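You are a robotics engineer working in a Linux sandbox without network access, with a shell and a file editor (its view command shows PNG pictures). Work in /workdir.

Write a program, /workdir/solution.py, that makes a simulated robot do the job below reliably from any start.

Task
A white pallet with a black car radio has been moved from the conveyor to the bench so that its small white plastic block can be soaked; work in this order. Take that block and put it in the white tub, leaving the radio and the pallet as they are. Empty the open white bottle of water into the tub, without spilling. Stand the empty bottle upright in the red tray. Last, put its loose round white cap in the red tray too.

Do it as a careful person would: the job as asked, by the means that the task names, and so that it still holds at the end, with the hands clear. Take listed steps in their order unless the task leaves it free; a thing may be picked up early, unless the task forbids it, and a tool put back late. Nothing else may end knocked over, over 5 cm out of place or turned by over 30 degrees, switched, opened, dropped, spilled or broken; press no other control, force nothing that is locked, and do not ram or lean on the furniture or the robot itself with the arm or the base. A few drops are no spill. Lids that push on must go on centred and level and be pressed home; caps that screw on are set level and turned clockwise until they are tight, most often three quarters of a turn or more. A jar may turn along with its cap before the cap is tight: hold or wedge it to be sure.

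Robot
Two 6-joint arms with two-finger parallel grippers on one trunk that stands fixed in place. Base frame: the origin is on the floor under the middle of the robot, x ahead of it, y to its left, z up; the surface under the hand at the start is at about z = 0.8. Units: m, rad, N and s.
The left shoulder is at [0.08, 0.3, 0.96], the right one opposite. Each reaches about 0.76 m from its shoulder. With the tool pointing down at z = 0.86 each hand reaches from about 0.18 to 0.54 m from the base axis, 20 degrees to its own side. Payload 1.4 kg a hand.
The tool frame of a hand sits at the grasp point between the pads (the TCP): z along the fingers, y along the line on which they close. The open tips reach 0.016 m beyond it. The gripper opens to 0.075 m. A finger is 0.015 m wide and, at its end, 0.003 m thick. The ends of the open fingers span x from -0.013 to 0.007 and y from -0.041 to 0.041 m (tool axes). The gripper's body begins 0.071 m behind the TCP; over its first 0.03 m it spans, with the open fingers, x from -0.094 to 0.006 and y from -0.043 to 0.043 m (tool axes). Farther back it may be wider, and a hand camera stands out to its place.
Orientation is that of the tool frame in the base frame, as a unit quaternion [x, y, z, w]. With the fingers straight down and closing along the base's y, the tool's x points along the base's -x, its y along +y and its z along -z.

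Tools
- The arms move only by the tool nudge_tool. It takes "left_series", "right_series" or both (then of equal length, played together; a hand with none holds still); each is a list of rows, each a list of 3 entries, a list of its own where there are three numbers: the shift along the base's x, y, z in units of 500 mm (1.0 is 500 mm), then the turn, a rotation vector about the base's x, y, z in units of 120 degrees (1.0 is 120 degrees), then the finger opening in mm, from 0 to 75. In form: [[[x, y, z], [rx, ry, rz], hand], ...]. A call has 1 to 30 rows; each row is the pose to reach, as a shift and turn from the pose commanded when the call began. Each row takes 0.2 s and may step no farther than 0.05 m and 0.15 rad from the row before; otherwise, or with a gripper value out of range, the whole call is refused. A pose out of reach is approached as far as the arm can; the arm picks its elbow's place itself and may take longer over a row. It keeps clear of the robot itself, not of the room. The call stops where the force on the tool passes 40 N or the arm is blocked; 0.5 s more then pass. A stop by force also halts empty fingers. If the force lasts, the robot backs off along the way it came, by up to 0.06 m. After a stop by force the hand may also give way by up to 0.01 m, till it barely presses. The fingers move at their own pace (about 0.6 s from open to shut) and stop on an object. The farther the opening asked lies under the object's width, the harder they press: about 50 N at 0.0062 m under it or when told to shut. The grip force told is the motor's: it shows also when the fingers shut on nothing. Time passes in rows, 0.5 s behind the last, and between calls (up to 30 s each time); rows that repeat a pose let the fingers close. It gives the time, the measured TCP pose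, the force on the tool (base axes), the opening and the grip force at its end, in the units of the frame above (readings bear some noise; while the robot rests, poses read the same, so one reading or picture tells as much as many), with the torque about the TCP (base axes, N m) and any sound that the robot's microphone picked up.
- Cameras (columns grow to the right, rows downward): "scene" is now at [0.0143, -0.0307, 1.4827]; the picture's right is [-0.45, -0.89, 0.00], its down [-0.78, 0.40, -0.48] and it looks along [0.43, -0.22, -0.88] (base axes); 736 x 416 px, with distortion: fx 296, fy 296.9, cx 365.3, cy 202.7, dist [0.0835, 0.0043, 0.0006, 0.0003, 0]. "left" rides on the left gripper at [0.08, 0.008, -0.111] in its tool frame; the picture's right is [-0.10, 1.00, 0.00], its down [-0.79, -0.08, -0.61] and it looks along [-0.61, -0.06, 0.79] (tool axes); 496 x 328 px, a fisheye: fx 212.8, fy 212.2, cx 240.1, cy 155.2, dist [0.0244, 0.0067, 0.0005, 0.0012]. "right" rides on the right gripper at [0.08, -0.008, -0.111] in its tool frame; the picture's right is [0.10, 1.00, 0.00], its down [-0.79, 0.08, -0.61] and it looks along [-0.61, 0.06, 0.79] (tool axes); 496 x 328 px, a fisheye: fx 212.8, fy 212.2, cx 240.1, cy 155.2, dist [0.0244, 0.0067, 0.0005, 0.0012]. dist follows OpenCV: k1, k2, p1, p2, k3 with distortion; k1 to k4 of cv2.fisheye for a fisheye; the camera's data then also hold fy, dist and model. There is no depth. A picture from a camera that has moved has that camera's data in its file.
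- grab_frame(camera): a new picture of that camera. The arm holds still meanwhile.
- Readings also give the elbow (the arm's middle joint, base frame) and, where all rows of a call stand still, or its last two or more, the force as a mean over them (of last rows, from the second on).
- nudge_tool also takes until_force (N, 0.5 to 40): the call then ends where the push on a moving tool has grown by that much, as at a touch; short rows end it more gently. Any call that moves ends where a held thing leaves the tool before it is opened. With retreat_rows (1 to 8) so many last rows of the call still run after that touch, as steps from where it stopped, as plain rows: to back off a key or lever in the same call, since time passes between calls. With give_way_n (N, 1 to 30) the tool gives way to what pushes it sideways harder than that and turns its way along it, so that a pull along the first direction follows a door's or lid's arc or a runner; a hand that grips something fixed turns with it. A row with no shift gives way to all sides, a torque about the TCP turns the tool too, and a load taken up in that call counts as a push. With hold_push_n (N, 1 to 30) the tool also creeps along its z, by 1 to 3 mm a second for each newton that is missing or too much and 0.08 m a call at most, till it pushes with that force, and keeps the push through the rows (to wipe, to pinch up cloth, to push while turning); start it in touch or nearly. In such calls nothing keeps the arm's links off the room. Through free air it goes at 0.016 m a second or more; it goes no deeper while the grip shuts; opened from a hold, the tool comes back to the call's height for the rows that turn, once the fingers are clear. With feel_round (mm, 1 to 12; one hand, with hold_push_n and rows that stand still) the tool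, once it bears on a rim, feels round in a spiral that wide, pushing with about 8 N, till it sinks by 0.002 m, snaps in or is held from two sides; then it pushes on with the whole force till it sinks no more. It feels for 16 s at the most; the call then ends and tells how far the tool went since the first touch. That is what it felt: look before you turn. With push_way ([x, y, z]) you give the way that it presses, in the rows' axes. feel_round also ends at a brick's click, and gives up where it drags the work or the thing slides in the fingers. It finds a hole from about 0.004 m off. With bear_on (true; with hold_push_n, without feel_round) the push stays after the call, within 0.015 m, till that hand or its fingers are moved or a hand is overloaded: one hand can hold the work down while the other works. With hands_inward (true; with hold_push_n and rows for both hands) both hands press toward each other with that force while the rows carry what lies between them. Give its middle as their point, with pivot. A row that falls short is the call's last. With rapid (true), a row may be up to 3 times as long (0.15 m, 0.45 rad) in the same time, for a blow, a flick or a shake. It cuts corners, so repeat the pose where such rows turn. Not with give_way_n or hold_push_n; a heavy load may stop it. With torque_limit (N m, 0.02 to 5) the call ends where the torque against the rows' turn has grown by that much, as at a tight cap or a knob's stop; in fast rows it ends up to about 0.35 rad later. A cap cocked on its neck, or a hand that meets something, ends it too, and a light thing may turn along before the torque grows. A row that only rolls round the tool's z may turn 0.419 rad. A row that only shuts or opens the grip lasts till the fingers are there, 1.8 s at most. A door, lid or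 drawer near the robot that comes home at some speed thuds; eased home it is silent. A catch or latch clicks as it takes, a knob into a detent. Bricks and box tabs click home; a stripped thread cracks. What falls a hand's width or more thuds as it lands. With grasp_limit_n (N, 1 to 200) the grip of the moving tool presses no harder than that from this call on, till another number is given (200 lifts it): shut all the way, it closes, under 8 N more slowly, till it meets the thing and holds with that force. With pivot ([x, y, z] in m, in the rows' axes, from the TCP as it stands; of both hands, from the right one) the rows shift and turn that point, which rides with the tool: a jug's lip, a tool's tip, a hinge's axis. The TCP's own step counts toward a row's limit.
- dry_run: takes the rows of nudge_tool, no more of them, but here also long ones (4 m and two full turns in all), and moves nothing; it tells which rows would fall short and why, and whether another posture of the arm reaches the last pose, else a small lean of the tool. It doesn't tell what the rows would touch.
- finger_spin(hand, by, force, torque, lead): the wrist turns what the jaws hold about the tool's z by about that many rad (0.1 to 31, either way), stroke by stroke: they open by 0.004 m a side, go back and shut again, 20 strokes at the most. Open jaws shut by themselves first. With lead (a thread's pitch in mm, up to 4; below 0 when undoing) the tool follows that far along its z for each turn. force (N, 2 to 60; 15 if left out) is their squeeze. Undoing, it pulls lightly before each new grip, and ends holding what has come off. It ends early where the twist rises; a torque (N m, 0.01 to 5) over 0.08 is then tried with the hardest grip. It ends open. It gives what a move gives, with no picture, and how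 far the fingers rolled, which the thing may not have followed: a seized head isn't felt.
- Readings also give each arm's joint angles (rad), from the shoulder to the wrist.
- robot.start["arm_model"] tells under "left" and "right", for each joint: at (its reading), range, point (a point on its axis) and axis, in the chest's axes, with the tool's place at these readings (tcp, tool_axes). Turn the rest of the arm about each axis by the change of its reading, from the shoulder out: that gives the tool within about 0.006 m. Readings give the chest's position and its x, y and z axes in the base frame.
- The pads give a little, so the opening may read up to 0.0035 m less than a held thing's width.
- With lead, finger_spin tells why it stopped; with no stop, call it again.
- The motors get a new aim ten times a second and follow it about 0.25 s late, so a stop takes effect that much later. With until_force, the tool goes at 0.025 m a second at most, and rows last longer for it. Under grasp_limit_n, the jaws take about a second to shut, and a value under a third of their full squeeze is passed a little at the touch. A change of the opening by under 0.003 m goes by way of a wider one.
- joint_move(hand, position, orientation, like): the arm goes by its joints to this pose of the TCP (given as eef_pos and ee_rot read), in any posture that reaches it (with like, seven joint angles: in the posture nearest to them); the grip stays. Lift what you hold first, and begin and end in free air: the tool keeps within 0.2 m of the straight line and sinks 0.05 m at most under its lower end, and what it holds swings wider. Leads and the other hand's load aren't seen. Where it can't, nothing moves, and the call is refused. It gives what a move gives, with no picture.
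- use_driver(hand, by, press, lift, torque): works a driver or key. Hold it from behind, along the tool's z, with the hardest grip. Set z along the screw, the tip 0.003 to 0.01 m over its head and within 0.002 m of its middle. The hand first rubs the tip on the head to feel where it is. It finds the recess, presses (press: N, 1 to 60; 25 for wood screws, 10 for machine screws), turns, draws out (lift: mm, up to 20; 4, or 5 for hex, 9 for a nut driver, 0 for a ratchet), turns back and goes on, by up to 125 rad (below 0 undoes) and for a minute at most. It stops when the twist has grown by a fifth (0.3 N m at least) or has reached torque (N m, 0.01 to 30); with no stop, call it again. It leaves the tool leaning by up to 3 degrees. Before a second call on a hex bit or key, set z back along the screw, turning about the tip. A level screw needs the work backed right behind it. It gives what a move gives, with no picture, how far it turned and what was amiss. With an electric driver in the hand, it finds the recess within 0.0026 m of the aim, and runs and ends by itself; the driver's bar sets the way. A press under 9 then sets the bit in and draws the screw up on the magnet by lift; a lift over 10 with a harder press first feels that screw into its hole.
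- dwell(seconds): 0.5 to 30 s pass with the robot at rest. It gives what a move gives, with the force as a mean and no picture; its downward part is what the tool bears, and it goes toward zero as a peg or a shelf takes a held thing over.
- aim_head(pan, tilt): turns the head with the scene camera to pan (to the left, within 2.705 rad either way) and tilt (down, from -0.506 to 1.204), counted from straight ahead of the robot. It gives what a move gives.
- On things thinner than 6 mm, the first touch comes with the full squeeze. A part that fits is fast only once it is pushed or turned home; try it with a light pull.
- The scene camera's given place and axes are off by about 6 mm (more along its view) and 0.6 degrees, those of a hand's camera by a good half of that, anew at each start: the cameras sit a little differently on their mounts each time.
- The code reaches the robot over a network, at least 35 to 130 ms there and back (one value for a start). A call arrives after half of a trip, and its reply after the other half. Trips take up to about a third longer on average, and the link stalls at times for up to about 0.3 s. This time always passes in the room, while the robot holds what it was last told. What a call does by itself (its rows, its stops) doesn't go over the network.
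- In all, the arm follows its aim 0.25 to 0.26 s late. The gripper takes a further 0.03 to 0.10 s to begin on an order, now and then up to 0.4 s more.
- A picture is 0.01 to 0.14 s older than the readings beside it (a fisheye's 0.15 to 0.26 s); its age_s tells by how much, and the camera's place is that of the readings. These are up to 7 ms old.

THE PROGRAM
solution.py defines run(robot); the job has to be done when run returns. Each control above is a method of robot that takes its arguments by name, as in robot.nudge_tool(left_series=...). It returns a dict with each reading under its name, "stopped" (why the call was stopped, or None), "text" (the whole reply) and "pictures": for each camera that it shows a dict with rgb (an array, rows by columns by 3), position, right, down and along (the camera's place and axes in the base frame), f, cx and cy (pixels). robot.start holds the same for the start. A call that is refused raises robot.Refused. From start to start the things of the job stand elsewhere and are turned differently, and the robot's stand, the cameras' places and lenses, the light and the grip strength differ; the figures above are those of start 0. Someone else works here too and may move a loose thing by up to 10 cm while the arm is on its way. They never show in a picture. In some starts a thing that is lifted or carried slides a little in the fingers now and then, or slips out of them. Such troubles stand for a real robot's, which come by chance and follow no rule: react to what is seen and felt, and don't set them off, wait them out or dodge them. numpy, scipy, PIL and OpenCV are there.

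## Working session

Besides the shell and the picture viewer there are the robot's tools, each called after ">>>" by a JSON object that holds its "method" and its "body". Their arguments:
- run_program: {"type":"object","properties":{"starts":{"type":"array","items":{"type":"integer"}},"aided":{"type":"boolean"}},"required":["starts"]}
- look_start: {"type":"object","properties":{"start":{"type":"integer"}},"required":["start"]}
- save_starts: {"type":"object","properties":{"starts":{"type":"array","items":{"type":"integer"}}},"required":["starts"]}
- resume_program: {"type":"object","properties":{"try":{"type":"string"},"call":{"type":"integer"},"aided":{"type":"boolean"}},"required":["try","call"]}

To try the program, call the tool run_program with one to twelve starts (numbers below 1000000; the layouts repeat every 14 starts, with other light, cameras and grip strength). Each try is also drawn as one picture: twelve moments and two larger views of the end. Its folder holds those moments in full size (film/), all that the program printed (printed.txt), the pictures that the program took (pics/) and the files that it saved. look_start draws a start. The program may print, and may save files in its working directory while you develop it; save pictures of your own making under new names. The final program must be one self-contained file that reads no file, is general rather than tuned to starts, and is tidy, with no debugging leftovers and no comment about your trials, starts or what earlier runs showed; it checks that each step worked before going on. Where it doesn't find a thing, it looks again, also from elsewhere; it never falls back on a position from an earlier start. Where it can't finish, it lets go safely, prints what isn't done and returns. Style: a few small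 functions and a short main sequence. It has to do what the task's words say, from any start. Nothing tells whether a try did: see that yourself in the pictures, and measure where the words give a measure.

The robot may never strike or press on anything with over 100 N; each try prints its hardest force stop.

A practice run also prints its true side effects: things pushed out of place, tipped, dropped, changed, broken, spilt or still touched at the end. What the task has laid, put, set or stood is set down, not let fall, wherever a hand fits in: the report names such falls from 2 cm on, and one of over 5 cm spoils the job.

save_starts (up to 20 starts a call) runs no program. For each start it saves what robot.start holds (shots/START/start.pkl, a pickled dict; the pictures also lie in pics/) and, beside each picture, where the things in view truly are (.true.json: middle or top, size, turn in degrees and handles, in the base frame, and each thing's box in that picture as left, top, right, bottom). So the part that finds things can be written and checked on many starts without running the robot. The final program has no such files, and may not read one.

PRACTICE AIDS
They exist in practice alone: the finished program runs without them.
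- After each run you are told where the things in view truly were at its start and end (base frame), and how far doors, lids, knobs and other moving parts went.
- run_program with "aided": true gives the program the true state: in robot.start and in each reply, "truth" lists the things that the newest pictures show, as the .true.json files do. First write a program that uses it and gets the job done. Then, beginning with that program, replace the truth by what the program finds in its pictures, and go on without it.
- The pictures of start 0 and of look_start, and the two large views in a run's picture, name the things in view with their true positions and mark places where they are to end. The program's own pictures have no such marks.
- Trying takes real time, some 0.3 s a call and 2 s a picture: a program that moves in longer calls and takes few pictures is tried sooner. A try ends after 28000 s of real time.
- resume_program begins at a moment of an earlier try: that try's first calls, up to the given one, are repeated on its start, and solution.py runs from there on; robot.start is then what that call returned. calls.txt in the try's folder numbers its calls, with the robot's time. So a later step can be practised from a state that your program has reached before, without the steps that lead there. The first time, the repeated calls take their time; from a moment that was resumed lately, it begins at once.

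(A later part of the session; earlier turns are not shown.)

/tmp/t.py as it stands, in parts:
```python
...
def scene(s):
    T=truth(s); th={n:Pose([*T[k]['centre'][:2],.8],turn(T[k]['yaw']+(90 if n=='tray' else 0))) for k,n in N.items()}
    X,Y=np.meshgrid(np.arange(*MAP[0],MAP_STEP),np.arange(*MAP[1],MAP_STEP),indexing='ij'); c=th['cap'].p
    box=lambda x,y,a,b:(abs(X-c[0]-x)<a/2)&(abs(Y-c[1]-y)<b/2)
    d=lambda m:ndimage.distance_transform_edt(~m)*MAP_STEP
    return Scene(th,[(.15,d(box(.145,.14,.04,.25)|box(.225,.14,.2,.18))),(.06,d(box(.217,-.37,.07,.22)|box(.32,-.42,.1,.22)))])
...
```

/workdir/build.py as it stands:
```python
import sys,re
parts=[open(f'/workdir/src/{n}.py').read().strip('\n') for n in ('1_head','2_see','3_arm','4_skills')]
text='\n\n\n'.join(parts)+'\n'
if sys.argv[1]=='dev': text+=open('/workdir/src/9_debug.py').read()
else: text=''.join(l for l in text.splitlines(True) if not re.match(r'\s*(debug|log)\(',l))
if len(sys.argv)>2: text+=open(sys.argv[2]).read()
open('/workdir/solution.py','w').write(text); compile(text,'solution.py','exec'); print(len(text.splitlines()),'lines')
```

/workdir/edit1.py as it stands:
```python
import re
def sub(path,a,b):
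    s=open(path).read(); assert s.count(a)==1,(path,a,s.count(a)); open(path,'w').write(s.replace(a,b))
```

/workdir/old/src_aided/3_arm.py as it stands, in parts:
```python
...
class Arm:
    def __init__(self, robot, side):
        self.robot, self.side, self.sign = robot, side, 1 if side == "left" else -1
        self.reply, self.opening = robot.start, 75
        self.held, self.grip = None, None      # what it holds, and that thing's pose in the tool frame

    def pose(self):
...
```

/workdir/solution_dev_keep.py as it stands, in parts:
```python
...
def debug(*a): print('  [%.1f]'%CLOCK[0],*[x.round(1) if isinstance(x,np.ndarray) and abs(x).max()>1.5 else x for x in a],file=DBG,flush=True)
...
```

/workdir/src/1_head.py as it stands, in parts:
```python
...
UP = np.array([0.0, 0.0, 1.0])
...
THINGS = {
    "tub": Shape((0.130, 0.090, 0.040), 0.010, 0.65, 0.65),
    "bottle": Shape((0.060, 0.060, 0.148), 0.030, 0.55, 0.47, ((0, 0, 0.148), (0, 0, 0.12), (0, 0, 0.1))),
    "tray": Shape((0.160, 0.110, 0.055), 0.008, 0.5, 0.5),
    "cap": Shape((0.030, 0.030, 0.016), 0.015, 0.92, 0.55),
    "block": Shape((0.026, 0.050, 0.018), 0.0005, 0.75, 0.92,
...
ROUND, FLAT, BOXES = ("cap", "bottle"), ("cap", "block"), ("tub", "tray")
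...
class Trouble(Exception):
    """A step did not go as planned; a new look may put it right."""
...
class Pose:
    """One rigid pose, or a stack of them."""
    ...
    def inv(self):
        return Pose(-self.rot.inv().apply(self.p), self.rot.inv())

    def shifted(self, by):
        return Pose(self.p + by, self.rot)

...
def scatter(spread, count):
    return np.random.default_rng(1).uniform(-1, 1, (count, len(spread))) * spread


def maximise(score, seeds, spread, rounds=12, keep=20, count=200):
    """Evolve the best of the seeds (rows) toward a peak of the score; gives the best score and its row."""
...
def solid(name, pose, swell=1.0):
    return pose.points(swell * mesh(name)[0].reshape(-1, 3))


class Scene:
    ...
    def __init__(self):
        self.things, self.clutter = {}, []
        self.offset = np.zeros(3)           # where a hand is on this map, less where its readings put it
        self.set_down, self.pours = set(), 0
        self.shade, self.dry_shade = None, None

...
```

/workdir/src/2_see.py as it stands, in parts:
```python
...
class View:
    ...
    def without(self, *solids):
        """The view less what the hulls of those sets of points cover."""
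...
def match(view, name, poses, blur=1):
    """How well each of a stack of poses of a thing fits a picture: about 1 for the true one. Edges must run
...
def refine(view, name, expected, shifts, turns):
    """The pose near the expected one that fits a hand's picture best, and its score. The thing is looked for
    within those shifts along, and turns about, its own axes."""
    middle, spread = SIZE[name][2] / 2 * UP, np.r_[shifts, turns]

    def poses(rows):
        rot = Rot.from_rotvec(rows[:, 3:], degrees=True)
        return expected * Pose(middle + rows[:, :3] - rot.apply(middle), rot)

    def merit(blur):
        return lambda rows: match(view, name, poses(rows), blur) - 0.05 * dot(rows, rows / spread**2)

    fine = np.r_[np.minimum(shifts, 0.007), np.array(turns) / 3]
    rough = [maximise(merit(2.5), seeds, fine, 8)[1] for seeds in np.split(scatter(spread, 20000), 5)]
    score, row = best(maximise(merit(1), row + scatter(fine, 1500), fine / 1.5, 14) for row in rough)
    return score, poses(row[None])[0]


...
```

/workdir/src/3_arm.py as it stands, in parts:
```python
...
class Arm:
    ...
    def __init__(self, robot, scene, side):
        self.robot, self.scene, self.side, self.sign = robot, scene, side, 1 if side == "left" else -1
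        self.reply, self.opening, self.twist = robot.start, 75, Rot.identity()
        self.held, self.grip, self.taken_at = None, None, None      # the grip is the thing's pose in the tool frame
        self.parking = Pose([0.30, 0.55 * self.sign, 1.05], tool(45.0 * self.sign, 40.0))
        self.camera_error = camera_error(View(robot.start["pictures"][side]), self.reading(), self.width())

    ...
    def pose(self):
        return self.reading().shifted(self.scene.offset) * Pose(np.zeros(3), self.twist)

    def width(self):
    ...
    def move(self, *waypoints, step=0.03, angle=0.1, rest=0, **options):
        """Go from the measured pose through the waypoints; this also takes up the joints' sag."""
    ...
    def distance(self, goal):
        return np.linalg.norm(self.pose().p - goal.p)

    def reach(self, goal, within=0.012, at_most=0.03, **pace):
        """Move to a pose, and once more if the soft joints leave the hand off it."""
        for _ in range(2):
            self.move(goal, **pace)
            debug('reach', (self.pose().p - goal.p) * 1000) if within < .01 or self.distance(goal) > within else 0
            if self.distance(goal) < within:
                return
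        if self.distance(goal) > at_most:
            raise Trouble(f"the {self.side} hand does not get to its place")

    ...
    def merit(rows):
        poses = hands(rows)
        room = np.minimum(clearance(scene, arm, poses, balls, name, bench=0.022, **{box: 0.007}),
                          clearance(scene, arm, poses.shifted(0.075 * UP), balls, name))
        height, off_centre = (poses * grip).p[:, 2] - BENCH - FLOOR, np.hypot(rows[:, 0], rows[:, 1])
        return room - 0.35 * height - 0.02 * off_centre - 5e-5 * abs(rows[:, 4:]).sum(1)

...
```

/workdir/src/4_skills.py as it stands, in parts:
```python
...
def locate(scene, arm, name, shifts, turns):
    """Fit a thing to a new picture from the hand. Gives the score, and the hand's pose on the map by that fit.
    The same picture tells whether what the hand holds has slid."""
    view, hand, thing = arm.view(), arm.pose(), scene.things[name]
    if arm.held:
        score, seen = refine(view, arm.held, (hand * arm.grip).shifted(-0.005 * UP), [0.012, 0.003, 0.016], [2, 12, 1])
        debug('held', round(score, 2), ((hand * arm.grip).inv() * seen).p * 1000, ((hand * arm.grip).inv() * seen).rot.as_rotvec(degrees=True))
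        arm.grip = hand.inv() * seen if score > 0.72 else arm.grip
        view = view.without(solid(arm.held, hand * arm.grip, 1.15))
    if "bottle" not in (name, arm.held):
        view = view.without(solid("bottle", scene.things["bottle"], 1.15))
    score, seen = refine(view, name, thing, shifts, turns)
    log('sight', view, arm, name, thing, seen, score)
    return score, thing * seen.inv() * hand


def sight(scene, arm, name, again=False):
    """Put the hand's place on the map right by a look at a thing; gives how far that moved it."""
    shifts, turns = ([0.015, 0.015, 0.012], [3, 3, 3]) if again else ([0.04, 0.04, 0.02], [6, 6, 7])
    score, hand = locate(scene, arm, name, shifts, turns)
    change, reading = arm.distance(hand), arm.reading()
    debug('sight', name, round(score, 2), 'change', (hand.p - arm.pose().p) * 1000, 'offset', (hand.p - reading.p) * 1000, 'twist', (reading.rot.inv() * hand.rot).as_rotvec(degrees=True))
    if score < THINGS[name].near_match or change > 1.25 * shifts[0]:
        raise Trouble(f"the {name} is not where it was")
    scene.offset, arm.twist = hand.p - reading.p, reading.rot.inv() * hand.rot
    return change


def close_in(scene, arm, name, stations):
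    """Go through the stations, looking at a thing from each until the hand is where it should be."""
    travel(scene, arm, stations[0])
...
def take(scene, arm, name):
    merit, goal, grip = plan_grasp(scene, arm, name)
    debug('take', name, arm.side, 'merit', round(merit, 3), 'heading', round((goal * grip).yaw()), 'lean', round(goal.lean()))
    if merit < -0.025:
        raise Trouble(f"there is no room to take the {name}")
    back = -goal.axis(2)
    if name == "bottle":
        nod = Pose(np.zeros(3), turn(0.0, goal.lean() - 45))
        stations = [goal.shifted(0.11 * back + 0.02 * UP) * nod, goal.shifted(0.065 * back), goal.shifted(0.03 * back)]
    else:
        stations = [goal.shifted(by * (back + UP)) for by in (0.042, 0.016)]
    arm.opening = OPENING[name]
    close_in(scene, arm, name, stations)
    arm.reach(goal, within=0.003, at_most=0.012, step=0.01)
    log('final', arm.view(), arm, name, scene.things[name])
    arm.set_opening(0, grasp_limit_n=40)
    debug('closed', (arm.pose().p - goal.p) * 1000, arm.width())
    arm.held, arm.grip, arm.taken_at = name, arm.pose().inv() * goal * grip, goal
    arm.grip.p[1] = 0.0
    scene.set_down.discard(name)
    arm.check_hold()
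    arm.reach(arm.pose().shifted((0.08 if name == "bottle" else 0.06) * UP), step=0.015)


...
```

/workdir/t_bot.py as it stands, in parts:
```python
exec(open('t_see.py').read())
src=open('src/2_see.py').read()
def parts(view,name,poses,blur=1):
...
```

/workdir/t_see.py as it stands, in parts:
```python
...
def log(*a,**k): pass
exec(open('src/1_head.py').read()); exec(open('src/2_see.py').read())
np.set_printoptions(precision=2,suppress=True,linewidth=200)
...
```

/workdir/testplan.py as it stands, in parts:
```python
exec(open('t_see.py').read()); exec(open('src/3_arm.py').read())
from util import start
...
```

```bash
cd /workdir && cat > e.py <<'E'
exec(open('edit1.py').read())
sub('src/1_head.py','''        self.offset = np.zeros(3)           # where a hand is on this map, less where its readings put it
        self.set_down, self.pours = set(), 0
''','''        self.offset = np.zeros(3)           # where a hand is on this map, less where its readings put it
        self.set_down, self.missed, self.pours = set(), set(), 0
''')
sub('src/1_head.py','''0.030, 0.55, 0.47, ''','''0.030, 0.55, 0.45, ''')
sub('src/2_see.py','''    rough = [maximise(merit(2.5), seeds, fine, 8)[1] for seeds in np.split(scatter(spread, 20000), 5)]
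''','''    rough = [maximise(merit(2.5), seeds * [part, part, 1, 1, 1, 1], fine, 8)[1]
             for part, seeds in zip((0.3, 0.4, 0.5, 0.7, 1, 1), np.split(scatter(spread, 24000), 6))]
''')
sub('src/3_arm.py','''        self.reply, self.opening, self.twist = robot.start, 75, Rot.identity()
''','''        self.reply, self.opening = robot.start, 75
        self.rise, self.twist = 0.0, Rot.identity()                 # this arm's own part of the correction
''')
sub('src/3_arm.py','''        return self.reading().shifted(self.scene.offset) * Pose(np.zeros(3), self.twist)
''','''        return self.reading().shifted(self.scene.offset + self.rise * UP) * Pose(np.zeros(3), self.twist)

    def correct(self, pose):
        x, y, self.rise = pose.p - self.reading().p
        self.scene.offset, self.twist = np.array([x, y, 0.0]), self.reading().rot.inv() * pose.rot
''')
sub('src/3_arm.py','''        """Move to a pose, and once more if the soft joints leave the hand off it."""
        for _ in range(2):
            self.move(goal, **pace)
            debug('reach', (self.pose().p - goal.p) * 1000) if within < .01 or self.distance(goal) > within else 0
            if self.distance(goal) < within:
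                return
''','''        """Move to a pose, and on while the soft joints leave the hand off it, but press down only once more."""
        for attempt in range(4):
            self.move(goal, **pace)
            debug('reach', (self.pose().p - goal.p) * 1000) if within < .01 or self.distance(goal) > within else 0
            if self.distance(goal) < within or (attempt and self.pose().p[2] > goal.p[2]):
                break
''')
sub('src/4_skills.py','''    if "bottle" not in (name, arm.held):
        view = view.without(solid("bottle", scene.things["bottle"], 1.15))
''','''    away = {other: np.linalg.norm(pose.p - view.position) for other, pose in scene.things.items()}
    in_front = [other for other in ("bottle", *BOXES) if other not in (name, arm.held) and away[other] < away[name] + 0.05]
    view = view.without(*(solid(other, scene.things[other], 1.1) for other in in_front))
''')
sub('src/4_skills.py','''    """Put the hand's place on the map right by a look at a thing; gives how far that moved it."""
    shifts, turns = ([0.015, 0.015, 0.012], [3, 3, 3]) if again else ([0.04, 0.04, 0.02], [6, 6, 7])
    score, hand = locate(scene, arm, name, shifts, turns)
    change, reading = arm.distance(hand), arm.reading()
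    debug('sight', name, round(score, 2), 'change', (hand.p - arm.pose().p) * 1000, 'offset', (hand.p - reading.p) * 1000, 'twist', (reading.rot.inv() * hand.rot).as_rotvec(degrees=True))
    if score < THINGS[name].near_match or change > 1.25 * shifts[0]:
        raise Trouble(f"the {name} is not where it was")
    scene.offset, arm.twist = hand.p - reading.p, reading.rot.inv() * hand.rot
    return change
''','''    """Put the hand's place on the map right by a look at a thing; gives how far that moved it.
    A thing that the hand missed once, and that the head has found again since, is doubted less."""
    span, doubt = (0.04, 0.75) if name in scene.missed else (0.1, 1.0)
    shifts, turns, limit = ([0.015, 0.015, 0.012], [3, 3, 3], 0.02) if again else ([span, span, 0.02], [6, 6, 7], 0.045)
    score, hand = locate(scene, arm, name, shifts, turns)
    change = arm.distance(hand)
    debug('sight', name, round(score, 2), 'change', (hand.p - arm.pose().p) * 1000, 'offset', (hand.p - arm.reading().p) * 1000, 'twist', (arm.reading().rot.inv() * hand.rot).as_rotvec(degrees=True))
    if score < doubt * THINGS[name].near_match or change > limit:
        scene.missed.add(name)
        raise Trouble(f"the {name} is not where it was")
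    arm.correct(hand)
    return change
''')
sub('src/4_skills.py','''    arm.reach(goal, within=0.003, at_most=0.012, step=0.01)
''','''    arm.reach(goal, within=0.003 if name in FLAT else 0.006, at_most=0.012, step=0.01)
''')
E
python3 e.py && python3 build.py dev && cat > rep.py <<'E'
import sys,glob,re
for d in sorted(glob.glob('/workdir/runs/'+sys.argv[1]),key=lambda d:int(d.split('start')[-1])):
    T=open(d+'/debug.txt').read().split('\n'); o=[]
    for l in T:
        t=re.match(r'\s*\[([\d.]+)\] (.*)',l)
        if not t: continue
        c,m=t.groups(); w=m.split(); n=lambda s:[float(x) for x in re.findall(r'-?\d+\.?\d*(?:e-?\d+)?',s)]
        if w[0]=='take': o.append(f'\n  {c} take {w[1]} {w[2][0]} m{w[4]} h{w[6]} l{w[8]}')
        elif w[0]=='sight': o.append(f"{w[1][:3]}{w[2]}/{sum(x*x for x in n(m.split('change')[1])[:3])**.5:.0f}")
        elif w[0]=='held': o.append(f"(h{w[1]}/{n(m)[3]:.0f})")
        elif w[0]=='closed': o.append('cl%.0f,%.0f,%.0f w%.1f'%(*n(m)[:3],1000*n(m)[3]))
        elif w[0]=='release': o.append(f'rel m{w[2]} h{w[4]} l{w[6]}')
        elif w[0]=='foot': o.append('foot%.0f,%.0f,%.0f'%tuple(n(m)[3:6]))
        elif w[0]=='entry': o.append(f"entry{w[1]}/{sum(x*x for x in n(m)[1:4])**.5:.0f}")
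        elif w[0]=='pour': o.append(f'pour c{n(m)[-1]:.2f}')
        elif w[0]=='travel' and n(m)[1]<.012: o.append(f'T{n(m)[1]:.3f}')
        elif w[0]=='TROUBLE': o.append(f'**{c} {m[8:]}**')
        elif w[0]=='TRUTH': a=n(m); o.append(f'<{w[1]} moved {1000*(a[3]-a[0]):.0f},{1000*(a[4]-a[1]):.0f},{1000*(a[5]-a[2]):.0f} t{a[6]:.0f}>')
        elif w[0]=='survey': s='s%.2f'%float(m.split('shade')[1]); o.append(s) if not o or o[-1]!=s else 0
        elif w[0] in('nudge_tool','dwell','aim_head'): o.append('{'+c+' '+m[12:110]+'}')
    print(d.split('/')[-1],' '.join(o))
E
python3 rep.py '010_start0'
```

```text
908 lines
010_start0 s0.01 
  8.3 take block l m-0.001 h0 l45 blo1.35/3 blo1.35/2 cl0,1,-1 w49.5 rel m0.006 h-47 l47 T0.007 (h1.19/0) tub1.03/5 foot3,-1,2 <block moved 4,-2,-7 t45> <tub moved 2,4,0 t0> T-0.012 {50.4 'left hand out of reach, approached as far as the arm can: row 1 (row 1: the arm is stretched; sho} s0.09 
  65.1 take bottle r m0.029 h-30 l65 bot0.57/9 bot0.59/3 bot0.77/2 bot0.71/6 cl0,1,1 w57.7 <bottle moved -4,-7,0 t0> {91.6 'stopped in row 6 (right hand): the held thing left the tool; the commanded pose is now the measur} **91.6 the bottle is not in the fingers** s0.09 
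  100.3 take bottle r m0.029 h-30 l65 bot0.54/13 bot0.66/3 bot0.71/5 bot0.74/1 cl2,2,2 w58.5 (h0.75/4) tub0.96/16 (h0.8/-1) tub1.04/1 pour c0.17 (h0.86/1) entry0.91/10 s0.23 s0.25 (h0.85/-2) tra1.39/7 <bottle moved 4,3,-6 t3> foot4,3,13 s0.25 s0.23 
  234.8 take cap l m0.027 h-95 l36 cap1.1/14 cap1.14/1 cap1.12/1 cl-0,0,1 w28.5 rel m0.007 h-31 l45 T0.011 (h0.82/2) tra1.27/14 (h0.44/8) tra1.33/1 foot1,-0,1 s0.25
```

>>> {"method": "run_program", "body": {"starts": [17,16,18,19,20,21], "aided": true}}

```text
start 17: the program ran to its end; ended at 272 s after 149 calls; force stops 0; side effects: none; picture: runs/011_start17/film.png
truly, at the start (base frame, m): small white edge block middle [0.504, 0.151, 0.809], turned 93.0 degrees; sponge tub middle [0.585, -0.072, 0.82], turned -172.0 degrees; rinse water bottle middle [0.622, -0.205, 0.874], turned -9.0 degrees; reject tray top [0.507, -0.288, 0.804], turned 180.0 degrees; lid middle [0.45, 0.01, 0.808], turned -90.0 degrees; reject tray middle [0.507, -0.288, 0.827], turned 180.0 degrees; radio volume knob middle [0.57, 0.248, 0.855], turned to 0.0 degrees (shut 0.0, open 270.0); radio mute key middle [0.582, 0.256, 0.888], slid to -0.0 (shut 0.0, open 0.001); radio aux key middle [0.584, 0.256, 0.904], slid to -0.0 (shut 0.0, open 0.001); radio test key middle [0.58, 0.237, 0.888], slid to -0.0 (shut 0.0, open 0.001); radio disc key middle [0.582, 0.237, 0.904], slid to -0.0 (shut 0.0, open 0.001); radio fm key middle [0.586, 0.256, 0.92], slid to -0.0 (shut 0.0, open 0.001); radio lower left soft key middle [0.577, 0.211, 0.881], slid to -0.0 (shut 0.0, open 0.001); radio am key middle [0.584, 0.237, 0.92], slid to -0.0 (shut 0.0, open 0.001); radio upper left soft key middle [0.58, 0.211, 0.902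], slid to -0.0 (shut 0.0, open 0.001); radio power key middle [0.588, 0.246, 0.936], slid to -0.0 (shut 0.0, open 0.001)
truly, at the end (base frame, m): sponge tub middle [0.585, -0.072, 0.82], turned -172.0 degrees; rinse water bottle middle [0.514, -0.238, 0.878], turned -78.0 degrees; reject tray top [0.506, -0.285, 0.804], turned 179.0 degrees; lid middle [0.515, -0.308, 0.812], turned -3.0 degrees; reject tray middle [0.506, -0.285, 0.827], turned 179.0 degrees; blue print button middle [0.484, 0.68, 0.877], slid to -0.0 (shut 0.0, open 0.002); label printer middle [0.526, 0.71, 0.839], turned -90.0 degrees; printer lid middle [0.56, 0.71, 0.882], turned to -0.0 degrees (shut 0.0, open 110.0); marker pen middle [0.455, 0.835, 0.809], turned -20.0 degrees; radio fm key middle [0.586, 0.256, 0.92], slid to -0.0 (shut 0.0, open 0.001); radio power key middle [0.588, 0.246, 0.936], slid to -0.0 (shut 0.0, open 0.001); radio aux key middle [0.584, 0.256, 0.904], slid to -0.0 (shut 0.0, open 0.001); radio mute key middle [0.582, 0.256, 0.888], slid to -0.0 (shut 0.0, open 0.001)
truly, parts that move: radio volume knob turns from 0 (shut) to 270 (open) degrees: 0 at the start, 0 to 0 on the way, 0 at the end; radio mute key slides from 0 (shut) to 1 (open) mm: -0 at the start, -0 to -0 on the way, -0 at the end; radio aux key slides from 0 (shut) to 1 (open) mm: -0 at the start, -0 to -0 on the way, -0 at the end; radio test key slides from 0 (shut) to 1 (open) mm: -0 at the start, -0 to -0 on the way, -0 at the end; radio disc key slides from 0 (shut) to 1 (open) mm: -0 at the start, -0 to -0 on the way, -0 at the end; radio fm key slides from 0 (shut) to 1 (open) mm: -0 at the start, -0 to -0 on the way, -0 at the end; radio lower left soft key slides from 0 (shut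) to 1 (open) mm: -0 at the start, -0 to -0 on the way, -0 at the end; radio am key slides from 0 (shut) to 1 (open) mm: -0 at the start, -0 to -0 on the way, -0 at the end
Done.

start 16: the program ran to its end; ended at 457 s after 222 calls; force stops 0; side effects: water bottle tipped; picture: runs/011_start16/film.png
truly, at the start (base frame, m): small white edge block middle [0.522, 0.242, 0.809], turned -90.0 degrees; sponge tub middle [0.459, 0.011, 0.82], turned -163.0 degrees; rinse water bottle middle [0.627, -0.091, 0.874], turned 90.0 degrees; reject tray top [0.434, -0.194, 0.804], turned 171.0 degrees; lid middle [0.45, 0.11, 0.808], turned -90.0 degrees; reject tray middle [0.434, -0.194, 0.827], turned 171.0 degrees; radio lower left soft key middle [0.577, 0.311, 0.881], slid to -0.0 (shut 0.0, open 0.001); radio back key middle [0.571, 0.276, 0.844], slid to -0.0 (shut 0.0, open 0.001); radio upper left soft key middle [0.58, 0.311, 0.902], slid to -0.0 (shut 0.0, open 0.001); radio test key middle [0.58, 0.337, 0.888], slid to -0.0 (shut 0.0, open 0.001); radio seek key middle [0.57, 0.25, 0.844], slid to -0.0 (shut 0.0, open 0.001); radio disc key middle [0.582, 0.337, 0.904], slid to -0.0 (shut 0.0, open 0.001); radio mute key middle [0.582, 0.356, 0.888], slid to -0.0 (shut 0.0, open 0.001); radio am key middle [0.584, 0.337, 0.92], slid to -0.0 (shut 0.0, open 0.001); radio aux key middle [0.584, 0.356, 0.904], slid to -0.0 (shut 0.0, open 0.001); radio tone key middle [0.571, 0.224, 0.844], slid to -0.0 (shut 0.0, open 0.001)
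truly, at the end (base frame, m): sponge tub middle [0.459, 0.011, 0.82], turned -163.0 degrees; rinse water bottle middle [0.465, -0.169, 0.834], turned -4.0 degrees; reject tray top [0.45, -0.171, 0.804], turned 178.0 degrees; lid middle [0.454, 0.101, 0.808], turned -84.0 degrees; reject tray middle [0.45, -0.171, 0.827], turned 178.0 degrees; blue print button middle [0.484, 0.78, 0.877], slid to -0.0 (shut 0.0, open 0.002); radio fm key middle [0.586, 0.357, 0.92], slid to -0.0 (shut 0.0, open 0.001); radio power key middle [0.588, 0.347, 0.936], slid to -0.0 (shut 0.0, open 0.001); radio aux key middle [0.584, 0.357, 0.904], slid to -0.0 (shut 0.0, open 0.001); radio am key middle [0.584, 0.337, 0.92], slid to -0.0 (shut 0.0, open 0.001); radio mute key middle [0.582, 0.357, 0.888], slid to -0.0 (shut 0.0, open 0.001); radio disc key middle [0.582, 0.337, 0.904], slid to -0.0 (shut 0.0, open 0.001); radio test key middle [0.58, 0.337, 0.888], slid to -0.0 (shut 0.0, open 0.001); radio volume knob middle [0.57, 0.348, 0.855], turned to 0.0 degrees (shut 0.0, open 270.0); radio upper left soft key middle [0.58, 0.312, 0.902], slid to -0.0 (shut 0.0, open 0.001); radio lower left soft key middle [0.577, 0.312, 0.881], slid to -0.0 (shut 0.0, open 0.001)
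truly, parts that move: radio lower left soft key slides from 0 (shut) to 1 (open) mm: -0 at the start, -0 to -0 on the way, -0 at the end; radio back key slides from 0 (shut) to 1 (open) mm: -0 at the start, -0 to -0 on the way, -0 at the end; radio upper left soft key slides from 0 (shut) to 1 (open) mm: -0 at the start, -0 to -0 on the way, -0 at the end; radio test key slides from 0 (shut) to 1 (open) mm: -0 at the start, -0 to -0 on the way, -0 at the end; radio seek key slides from 0 (shut) to 1 (open) mm: -0 at the start, -0 to -0 on the way, -0 at the end; radio disc key slides from 0 (shut) to 1 (open) mm: -0 at the start, -0 to -0 on the way, -0 at the end; radio mute key slides from 0 (shut) to 1 (open) mm: -0 at the start, -0 to -0 on the way, -0 at the end; radio am key slides from 0 (shut) to 1 (open) mm: -0 at the start, -0 to -0 on the way, -0 at the end
the cap does not come down
the tray is not where it was
the left hand does not get to its place
the left hand does not get to its place
the left hand does not get to its place
the left hand does not get to its place
Not done: put the cap in the tray

start 18: the program ran to its end; ended at 249 s after 135 calls; force stops 0; side effects: none; picture: runs/011_start18/film.png
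truly, at the start (base frame, m): small white edge block middle [0.472, 0.142, 0.809], turned -90.0 degrees; sponge tub middle [0.463, -0.096, 0.82], turned -94.0 degrees; rinse water bottle middle [0.631, -0.109, 0.874], turned -95.0 degrees; reject tray top [0.443, -0.259, 0.804], turned 99.0 degrees; lid middle [0.4, 0.01, 0.808], turned -90.0 degrees; reject tray middle [0.443, -0.259, 0.827], turned 99.0 degrees; radio volume knob middle [0.52, 0.248, 0.855], turned to 0.0 degrees (shut 0.0, open 270.0); radio mute key middle [0.532, 0.256, 0.888], slid to -0.0 (shut 0.0, open 0.001); radio aux key middle [0.534, 0.256, 0.904], slid to -0.0 (shut 0.0, open 0.001); radio test key middle [0.53, 0.237, 0.888], slid to -0.0 (shut 0.0, open 0.001); radio fm key middle [0.536, 0.256, 0.92], slid to -0.0 (shut 0.0, open 0.001); radio disc key middle [0.532, 0.237, 0.904], slid to -0.0 (shut 0.0, open 0.001); radio am key middle [0.534, 0.237, 0.92], slid to -0.0 (shut 0.0, open 0.001); radio lower left soft key middle [0.527, 0.211, 0.881], slid to -0.0 (shut 0.0, open 0.001); radio power key middle [0.538, 0.246, 0.936], slid to -0.0 (shut 0.0, open 0.001); radio upper left soft key middle [0.53, 0.211, 0.902], slid to -0.0 (shut 0.0, open 0.001)
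truly, at the end (base frame, m): small white edge block middle [0.468, -0.098, 0.813], turned -100.0 degrees; sponge tub middle [0.463, -0.096, 0.82], turned -94.0 degrees; rinse water bottle middle [0.48, -0.24, 0.878], turned -120.0 degrees; reject tray top [0.443, -0.259, 0.804], turned 99.0 degrees; lid middle [0.421, -0.251, 0.812], turned -38.0 degrees; reject tray middle [0.443, -0.259, 0.827], turned 99.0 degrees; blue print button middle [0.434, 0.68, 0.877], slid to -0.0 (shut 0.0, open 0.002); printer lid middle [0.51, 0.71, 0.882], turned to -0.0 degrees (shut 0.0, open 110.0); label printer middle [0.476, 0.71, 0.839], turned -90.0 degrees; marker pen middle [0.405, 0.835, 0.809], turned -20.0 degrees; radio fm key middle [0.536, 0.256, 0.92], slid to -0.0 (shut 0.0, open 0.001); radio power key middle [0.538, 0.246, 0.936], slid to -0.0 (shut 0.0, open 0.001); radio aux key middle [0.534, 0.256, 0.904], slid to -0.0 (shut 0.0, open 0.001); sponge middle [0.63, 0.515, 0.816]; radio mute key middle [0.532, 0.256, 0.888], slid to -0.0 (shut 0.0, open 0.001); radio am key middle [0.534, 0.237, 0.92], slid to -0.0 (shut 0.0, open 0.001)
truly, parts that move: radio volume knob turns from 0 (shut) to 270 (open) degrees: 0 at the start, 0 to 0 on the way, 0 at the end; radio mute key slides from 0 (shut) to 1 (open) mm: -0 at the start, -0 to -0 on the way, -0 at the end; radio aux key slides from 0 (shut) to 1 (open) mm: -0 at the start, -0 to -0 on the way, -0 at the end; radio test key slides from 0 (shut) to 1 (open) mm: -0 at the start, -0 to -0 on the way, -0 at the end; radio fm key slides from 0 (shut) to 1 (open) mm: -0 at the start, -0 to -0 on the way, -0 at the end; radio disc key slides from 0 (shut) to 1 (open) mm: -0 at the start, -0 to -0 on the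 way, -0 at the end; radio am key slides from 0 (shut) to 1 (open) mm: -0 at the start, -0 to -0 on the way, -0 at the end; radio lower left soft key slides from 0 (shut) to 1 (open) mm: -0 at the start, -0 to -0 on the way, -0 at the end
Done.

start 19: the program ran to its end; ended at 272 s after 145 calls; force stops 0; side effects: none; picture: runs/011_start19/film.png
truly, at the start (base frame, m): small white edge block middle [0.522, 0.142, 0.809], turned -90.0 degrees; sponge tub middle [0.47, -0.089, 0.82], turned -164.0 degrees; rinse water bottle middle [0.627, -0.146, 0.874], turned -34.0 degrees; reject tray top [0.512, -0.321, 0.804], turned 45.0 degrees; lid middle [0.45, 0.01, 0.808], turned -90.0 degrees; reject tray middle [0.512, -0.321, 0.827], turned 45.0 degrees; radio volume knob middle [0.57, 0.248, 0.855], turned to 0.0 degrees (shut 0.0, open 270.0); radio mute key middle [0.582, 0.256, 0.888], slid to -0.0 (shut 0.0, open 0.001); radio aux key middle [0.584, 0.256, 0.904], slid to -0.0 (shut 0.0, open 0.001); radio test key middle [0.58, 0.237, 0.888], slid to -0.0 (shut 0.0, open 0.001); radio disc key middle [0.582, 0.237, 0.904], slid to -0.0 (shut 0.0, open 0.001); radio fm key middle [0.586, 0.256, 0.92], slid to -0.0 (shut 0.0, open 0.001); radio am key middle [0.584, 0.237, 0.92], slid to -0.0 (shut 0.0, open 0.001); radio lower left soft key middle [0.577, 0.211, 0.881], slid to -0.0 (shut 0.0, open 0.001); radio power key middle [0.588, 0.246, 0.936], slid to -0.0 (shut 0.0, open 0.001); radio upper left soft key middle [0.58, 0.211, 0.902], slid to -0.0 (shut 0.0, open 0.001)
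truly, at the end (base frame, m): small white edge block middle [0.474, -0.101, 0.811], turned -165.0 degrees; sponge tub middle [0.47, -0.089, 0.82], turned -164.0 degrees; rinse water bottle middle [0.549, -0.349, 0.878], turned -25.0 degrees; reject tray top [0.512, -0.321, 0.804], turned 45.0 degrees; lid middle [0.496, -0.301, 0.812], turned -84.0 degrees; reject tray middle [0.512, -0.321, 0.827], turned 45.0 degrees; blue print button middle [0.484, 0.68, 0.877], slid to -0.0 (shut 0.0, open 0.002); label printer middle [0.526, 0.71, 0.839], turned -90.0 degrees; printer lid middle [0.56, 0.71, 0.882], turned to -0.0 degrees (shut 0.0, open 110.0); radio fm key middle [0.586, 0.256, 0.92], slid to -0.0 (shut 0.0, open 0.001); radio power key middle [0.588, 0.246, 0.936], slid to -0.0 (shut 0.0, open 0.001); radio aux key middle [0.584, 0.256, 0.904], slid to -0.0 (shut 0.0, open 0.001); radio mute key middle [0.582, 0.256, 0.888], slid to -0.0 (shut 0.0, open 0.001); radio am key middle [0.584, 0.237, 0.92], slid to -0.0 (shut 0.0, open 0.001); radio disc key middle [0.582, 0.237, 0.904], slid to -0.0 (shut 0.0, open 0.001); radio volume knob middle [0.57, 0.248, 0.855], turned to 0.0 degrees (shut 0.0, open 270.0)
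truly, parts that move: radio volume knob turns from 0 (shut) to 270 (open) degrees: 0 at the start, 0 to 0 on the way, 0 at the end; radio mute key slides from 0 (shut) to 1 (open) mm: -0 at the start, -0 to -0 on the way, -0 at the end; radio aux key slides from 0 (shut) to 1 (open) mm: -0 at the start, -0 to -0 on the way, -0 at the end; radio test key slides from 0 (shut) to 1 (open) mm: -0 at the start, -0 to -0 on the way, -0 at the end; radio disc key slides from 0 (shut) to 1 (open) mm: -0 at the start, -0 to -0 on the way, -0 at the end; radio fm key slides from 0 (shut) to 1 (open) mm: -0 at the start, -0 to -0 on the way, -0 at the end; radio am key slides from 0 (shut) to 1 (open) mm: -0 at the start, -0 to -0 on the way, -0 at the end; radio lower left soft key slides from 0 (shut) to 1 (open) mm: -0 at the start, -0 to -0 on the way, -0 at the end
Done.

start 20: the program ran to its end; ended at 305 s after 163 calls; force stops 0; side effects: none; picture: runs/011_start20/film.png
truly, at the start (base frame, m): small white edge block middle [0.472, 0.242, 0.809], turned -90.0 degrees; sponge tub middle [0.451, 0.009, 0.82], turned 163.0 degrees; rinse water bottle middle [0.652, 0.042, 0.874], turned 24.0 degrees; reject tray top [0.412, -0.176, 0.804], turned 121.0 degrees; lid middle [0.4, 0.11, 0.808], turned -90.0 degrees; reject tray middle [0.412, -0.176, 0.827], turned 121.0 degrees; radio back key middle [0.521, 0.276, 0.844], slid to -0.0 (shut 0.0, open 0.001); radio volume knob middle [0.52, 0.348, 0.855], turned to 0.0 degrees (shut 0.0, open 270.0); radio seek key middle [0.52, 0.25, 0.844], slid to -0.0 (shut 0.0, open 0.001); radio tone key middle [0.521, 0.224, 0.844], slid to -0.0 (shut 0.0, open 0.001); radio lower right soft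 key middle [0.527, 0.188, 0.881], slid to -0.0 (shut 0.0, open 0.001); radio upper right soft key middle [0.53, 0.188, 0.902], slid to -0.0 (shut 0.0, open 0.001); radio star key middle [0.529, 0.168, 0.882], slid to -0.0 (shut 0.0, open 0.001); radio number seven key middle [0.53, 0.168, 0.895], slid to -0.0 (shut 0.0, open 0.001); radio number four key middle [0.532, 0.168, 0.908], slid to -0.0 (shut 0.0, open 0.001); radio number one key middle [0.534, 0.168, 0.921], slid to -0.0 (shut 0.0, open 0.001)
truly, at the end (base frame, m): sponge tub middle [0.451, 0.009, 0.82], turned 163.0 degrees; rinse water bottle middle [0.454, -0.156, 0.878], turned 51.0 degrees; reject tray top [0.413, -0.176, 0.804], turned 122.0 degrees; lid middle [0.386, -0.189, 0.812], turned -87.0 degrees; reject tray middle [0.413, -0.176, 0.827], turned 122.0 degrees; radio fm key middle [0.536, 0.356, 0.92], slid to -0.0 (shut 0.0, open 0.001); radio power key middle [0.538, 0.346, 0.936], slid to -0.0 (shut 0.0, open 0.001); radio aux key middle [0.534, 0.356, 0.904], slid to -0.0 (shut 0.0, open 0.001); radio mute key middle [0.532, 0.356, 0.888], slid to -0.0 (shut 0.0, open 0.001); radio am key middle [0.534, 0.337, 0.92], slid to -0.0 (shut 0.0, open 0.001); radio disc key middle [0.532, 0.337, 0.904], slid to -0.0 (shut 0.0, open 0.001); radio test key middle [0.53, 0.337, 0.888], slid to -0.0 (shut 0.0, open 0.001); radio volume knob middle [0.52, 0.348, 0.855], turned to 0.0 degrees (shut 0.0, open 270.0); radio upper left soft key middle [0.53, 0.311, 0.902], slid to -0.0 (shut 0.0, open 0.001); printer lid middle [0.51, 0.81, 0.882], turned to -0.0 degrees (shut 0.0, open 110.0); label printer middle [0.476, 0.81, 0.839], turned -90.0 degrees
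truly, parts that move: radio back key slides from 0 (shut) to 1 (open) mm: -0 at the start, -0 to -0 on the way, -0 at the end; radio volume knob turns from 0 (shut) to 270 (open) degrees: 0 at the start, 0 to 0 on the way, 0 at the end; radio seek key slides from 0 (shut) to 1 (open) mm: -0 at the start, -0 to -0 on the way, -0 at the end; radio tone key slides from 0 (shut) to 1 (open) mm: -0 at the start, -0 to -0 on the way, -0 at the end; radio lower right soft key slides from 0 (shut) to 1 (open) mm: -0 at the start, -0 to -0 on the way, -0 at the end; radio upper right soft key slides from 0 (shut) to 1 (open) mm: -0 at the start, -0 to -0 on the way, -0 at the end; radio star key slides from 0 (shut) to 1 (open) mm: -0 at the start, -0 to -0 on the way, -0 at the end; radio number seven key slides from 0 (shut) to 1 (open) mm: -0 at the start, -0 to -0 on the way, -0 at the end
the cap is not in the fingers
Done.

start 21: the program ran to its end; ended at 250 s after 141 calls; force stops 0; side effects: none; picture: runs/011_start21/film.png
truly, at the start (base frame, m): small white edge block middle [0.472, 0.142, 0.809], turned -90.0 degrees; sponge tub middle [0.515, -0.066, 0.82], turned -177.0 degrees; rinse water bottle middle [0.558, -0.188, 0.874], turned -48.0 degrees; reject tray top [0.475, -0.348, 0.804], turned -155.0 degrees; lid middle [0.4, 0.01, 0.808], turned -90.0 degrees; reject tray middle [0.475, -0.348, 0.827], turned -155.0 degrees; radio volume knob middle [0.52, 0.248, 0.855], turned to 0.0 degrees (shut 0.0, open 270.0); radio mute key middle [0.532, 0.256, 0.888], slid to -0.0 (shut 0.0, open 0.001); radio aux key middle [0.534, 0.256, 0.904], slid to -0.0 (shut 0.0, open 0.001); radio test key middle [0.53, 0.237, 0.888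], slid to -0.0 (shut 0.0, open 0.001); radio fm key middle [0.536, 0.256, 0.92], slid to -0.0 (shut 0.0, open 0.001); radio disc key middle [0.532, 0.237, 0.904], slid to -0.0 (shut 0.0, open 0.001); radio am key middle [0.534, 0.237, 0.92], slid to -0.0 (shut 0.0, open 0.001); radio lower left soft key middle [0.527, 0.211, 0.881], slid to -0.0 (shut 0.0, open 0.001); radio power key middle [0.538, 0.246, 0.936], slid to -0.0 (shut 0.0, open 0.001); radio upper left soft key middle [0.53, 0.211, 0.902], slid to -0.0 (shut 0.0, open 0.001)
truly, at the end (base frame, m): small white edge block middle [0.527, -0.065, 0.813], turned -154.0 degrees; sponge tub middle [0.515, -0.066, 0.82], turned -177.0 degrees; rinse water bottle middle [0.5, -0.372, 0.878], turned 8.0 degrees; reject tray top [0.475, -0.348, 0.804], turned -155.0 degrees; lid middle [0.474, -0.324, 0.812], turned -121.0 degrees; reject tray middle [0.475, -0.348, 0.827], turned -155.0 degrees; blue print button middle [0.434, 0.68, 0.877], slid to -0.0 (shut 0.0, open 0.002); printer lid middle [0.51, 0.71, 0.882], turned to -0.0 degrees (shut 0.0, open 110.0); label printer middle [0.476, 0.71, 0.839], turned -90.0 degrees; marker pen middle [0.405, 0.835, 0.809], turned -20.0 degrees; radio fm key middle [0.536, 0.256, 0.92], slid to -0.0 (shut 0.0, open 0.001); radio power key middle [0.538, 0.246, 0.936], slid to -0.0 (shut 0.0, open 0.001); radio aux key middle [0.534, 0.256, 0.904], slid to -0.0 (shut 0.0, open 0.001); radio mute key middle [0.532, 0.256, 0.888], slid to -0.0 (shut 0.0, open 0.001); sponge middle [0.63, 0.515, 0.816]; radio am key middle [0.534, 0.237, 0.92], slid to -0.0 (shut 0.0, open 0.001)
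truly, parts that move: radio volume knob turns from 0 (shut) to 270 (open) degrees: 0 at the start, 0 to 0 on the way, 0 at the end; radio mute key slides from 0 (shut) to 1 (open) mm: -0 at the start, -0 to -0 on the way, -0 at the end; radio aux key slides from 0 (shut) to 1 (open) mm: -0 at the start, -0 to -0 on the way, -0 at the end; radio test key slides from 0 (shut) to 1 (open) mm: -0 at the start, -0 to -0 on the way, -0 at the end; radio fm key slides from 0 (shut) to 1 (open) mm: -0 at the start, -0 to -0 on the way, -0 at the end; radio disc key slides from 0 (shut) to 1 (open) mm: -0 at the start, -0 to -0 on the way, -0 at the end; radio am key slides from 0 (shut) to 1 (open) mm: -0 at the start, -0 to -0 on the way, -0 at the end; radio lower left soft key slides from 0 (shut) to 1 (open) mm: -0 at the start, -0 to -0 on the way, -0 at the end
Done.
```

```bash
cd /workdir && python3 rep.py '011*' | cut -c1-900
```

```text
011_start16 s0.00 
  8.2 take block l m0.001 h3 l45 blo1.32/15 blo1.31/1 blo1.28/1 cl0,1,-0 w49.5 rel m0.024 h-67 l30 (h1.22/1) tub1.01/8 foot0,-1,2 <block moved 0,2,-6 t0> s0.10 
  65.8 take bottle r m0.029 h55 l62 bot0.81/24 bot0.86/5 bot0.89/4 bot0.89/5 cl3,-1,2 w57.5 (h0.81/0) tub1.02/18 (h0.84/-1) tub1.07/1 pour c0.15 (h0.95/-0) entry0.46/3 s0.27 s0.28 (h0.8/0) tra1.26/17 (h0.81/0) tra1.28/6 foot3,1,11 <bottle moved 5,-11,-2 t0> s0.28 
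  210.8 take cap l m0.027 h-85 l36 cap1.12/13 cap1.13/2 cap1.13/2 cl-0,-1,-1 w28.5 rel m0.001 h-97 l39 (h0.95/3) tra1.25/7 foot8,-10,26 **250.6 the cap does not come down** <bottle moved -18,22,0 t1> <tray moved -17,22,0 t0> <bottle moved 6,-40,2 t30> T0.010 <bottle moved -10,25,-46 t90> s0.28 rel m0.018 h-4 l41 {276.3 "left hand out of reach, approached as far as the arm can: row 14 (row 14: the arm can't take that} (h0.62/9) tra1.14/9 (h0.67/12) tra0.86/24 **281.1 the tray is not where it was** {284.8 "left hand out of reach, approached as far as the arm can: row 4 (row 4: the arm can't take that p} s0.28 rel m0.023 h-9 l38 (h1.0/3) tra1.28/7 <bottle moved 3,-5,-1 t90> <bottle moved 7,-7,0 t90> <tray moved 5,-7,0 t0> **315.4 the left hand does not get to its place** <bottle moved -7,11,0 t90> <tray moved -3,9,0 t0> s0.28 rel m0.021 h-6 l40 (h0.72/3) tra1.27/6 <bottle moved 13,-14,0 t90
011_start17 s-0.04 
  8.3 take block l m0.021 h3 l45 blo1.13/5 blo0.97/2 cl1,0,-0 w49.3 rel m0.013 h-60 l49 (h0.84/0) tub1.1/5 foot3,-2,12 T0.007 s0.06 
  70.6 take bottle r m0.024 h40 l59 bot0.58/17 bot0.57/2 bot0.71/2 bot0.83/2 cl2,-1,-0 w58.2 (h0.8/-5) tub1.12/15 (h0.84/-2) tub1.17/5 pour c0.24 (h0.63/4) entry1.09/8 {139.6 "right hand out of reach, approached as far as the arm can: row 2 (row 2: the arm can't take that } {141.0 "right hand out of reach, approached as far as the arm can: row 4 (row 4: the arm can't take that } {145.4 "right hand out of reach, approached as far as the arm can: row 1 (row 1: the arm can't take that } {146.4 "right hand out of reach, approached as far as the arm can: row 2 (row 2: the arm can't take that } {147.2 "right hand out of reach, approached as far as the arm can: row 1 (row 1: the arm can't take that } {148.0 "right hand out of reach, approached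 as far as the arm can: row 1 (row 1: the arm can't take that } {149.5 "right hand out of reach, approached as far as the arm can: row 1 (row 1: the arm c
  213.2 take cap r m0.027 h-10 l36 cap1.11/24 cap1.16/2 cap1.11/2 cl2,0,-1 w28.3 rel m0.009 h80 l47 (h0.84/1) tra1.21/24 (h0.89/0) tra1.28/2 foot-1,1,0 <cap moved 1,0,-8 t0> <cap moved -4,0,0 t0> s0.22
011_start18 s0.13 
  7.9 take block l m0.001 h0 l45 blo1.38/2 blo1.29/4 cl1,1,-1 w49.4 rel m0.022 h-7 l37 (h1.13/-8) tub1.2/4 foot0,0,-1 s0.26 
  63.7 take bottle r m0.02 h65 l56 bot0.82/13 bot0.91/4 bot0.85/6 bot0.95/1 cl-1,-0,6 w58.3 (h0.82/-6) tub0.99/10 (h0.8/-1) tub1.02/1 pour c0.18 (h0.93/4) entry0.5/41 s0.42 (h0.86/-6) tra1.23/8 (h0.88/0) tra1.27/1 foot4,0,6 s0.43 
  204.6 take cap r m0.026 h-35 l36 cap1.11/4 cap1.08/7 cl1,1,-0 w28.5 rel m0.009 h15 l46 (h0.96/1) tra1.31/6 foot-0,-0,-1 s0.42
011_start19 s0.07 
  8.6 take block l m0.001 h1 l45 blo1.31/14 blo1.36/3 blo1.4/3 cl0,0,-2 w49.4 rel m0.022 h-74 l35 (h1.47/-0) tub1.03/12 (h1.42/-0) tub1.05/5 foot2,-2,8 s0.20 
  74.1 take bottle r m0.027 h-20 l56 bot0.69/25 bot0.7/5 bot0.67/5 bot0.77/3 cl2,-0,2 w57.4 (h0.78/0) tub0.98/15 (h0.8/1) tub1.03/3 pour c0.15 (h0.96/0) entry0.85/6 s0.35 (h0.76/-1) tra1.22/11 (h0.79/1) tra1.24/2 <bottle moved 9,0,-6 t4> foot7,-0,13 <bottle moved 5,-2,-1 t0> s0.35 
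  220.6 take cap r m0.024 h-45 l39 {235.5 'right hand out of reach, approached as far as the arm can: row 10 (row 10: joint 4 at its end (1 } {236.3 'right hand out of reach, approached as far as the arm can: row 1 (row 1: joint 4 at its end (1 is} {237.1 'right hand out of reach, approached as far as the arm can: row 1 (row 1: joint 4 at its end (1 is} cap1.09/14 {239.4 'right hand out of reach, approached as far as the arm can: row 2 (row 2: joint 4 at its end (1 is} cap1.08/1 cap1.08/4 cl-0,3,-1 w28.6 rel m0.014 h-41 l45 (h0.92/1) tra1.3/7 foot0,-1,1 s0.35
011_start20 s0.02 
  8.0 take block l m0.005 h0 l45 blo1.37/7 blo1.32/2 cl0,-0,-1 w49.4 rel m0.022 h-95 l32 (h1.45/1) tub1.1/7 foot-1,0,-2 <block moved 1,-1,-7 t0> s0.12 
  62.7 take bottle r m0.028 h45 l65 bot0.77/22 bot0.82/4 bot0.9/1 bot0.78/4 cl-0,0,-2 w57.8 (h0.75/1) tub1.06/19 (h0.79/0) tub1.11/4 pour c0.16 (h0.53/1) entry1.21/6 s0.27 (h0.75/-1) tra1.26/9 (h0.77/0) tra1.27/1 <bottle moved 5,1,-6 t10> foot4,2,12 <bottle moved 4,12,-2 t0> s0.28 
  208.2 take cap r m0.022 h100 l27 cap1.25/10 cap1.33/3 cap0.79/9 cap0.72/2 <cap moved 6,-11,0 t0> cl6,4,6 w0.0 **236.8 the cap is not in the fingers** s0.28 
  248.4 take cap l m0.027 h-85 l36 cap1.07/32 cap1.09/1 cap1.04/1 cl2,-0,-1 w28.5 rel m0.007 h-69 l36 (h1.37/1) tra1.24/9 (h1.43/0) tra1.23/1 foot-0,-0,0 <cap moved 3,2,-4 t0> s0.28
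011_start21 s0.05 
  8.0 take block l m-0.0 h0 l42 blo1.36/8 blo1.39/1 blo1.36/2 cl2,-0,1 w49.6 rel m0.017 h-67 l41 (h0.99/-9) tub1.06/3 foot-0,2,-1 <block moved -1,-1,-8 t0> s0.17 
  68.3 take bottle r m0.03 h-15 l65 bot0.72/5 bot0.85/6 bot0.69/3 cl2,2,-1 w59.2 (h0.9/2) tub0.98/17 (h0.85/0) tub1.0/3 pour c0.15 (h0.8/0) entry0.88/28 s0.33 (h0.8/-1) tra1.14/7 foot4,0,8 <bottle moved 8,8,-2 t0> s0.33 
  204.4 take cap r m0.027 h-20 l36 cap1.12/7 cap1.16/4 cl0,1,-1 w28.5 rel m0.008 h-57 l47 (h0.54/22) tra1.29/2 foot0,-1,1 s0.33
```

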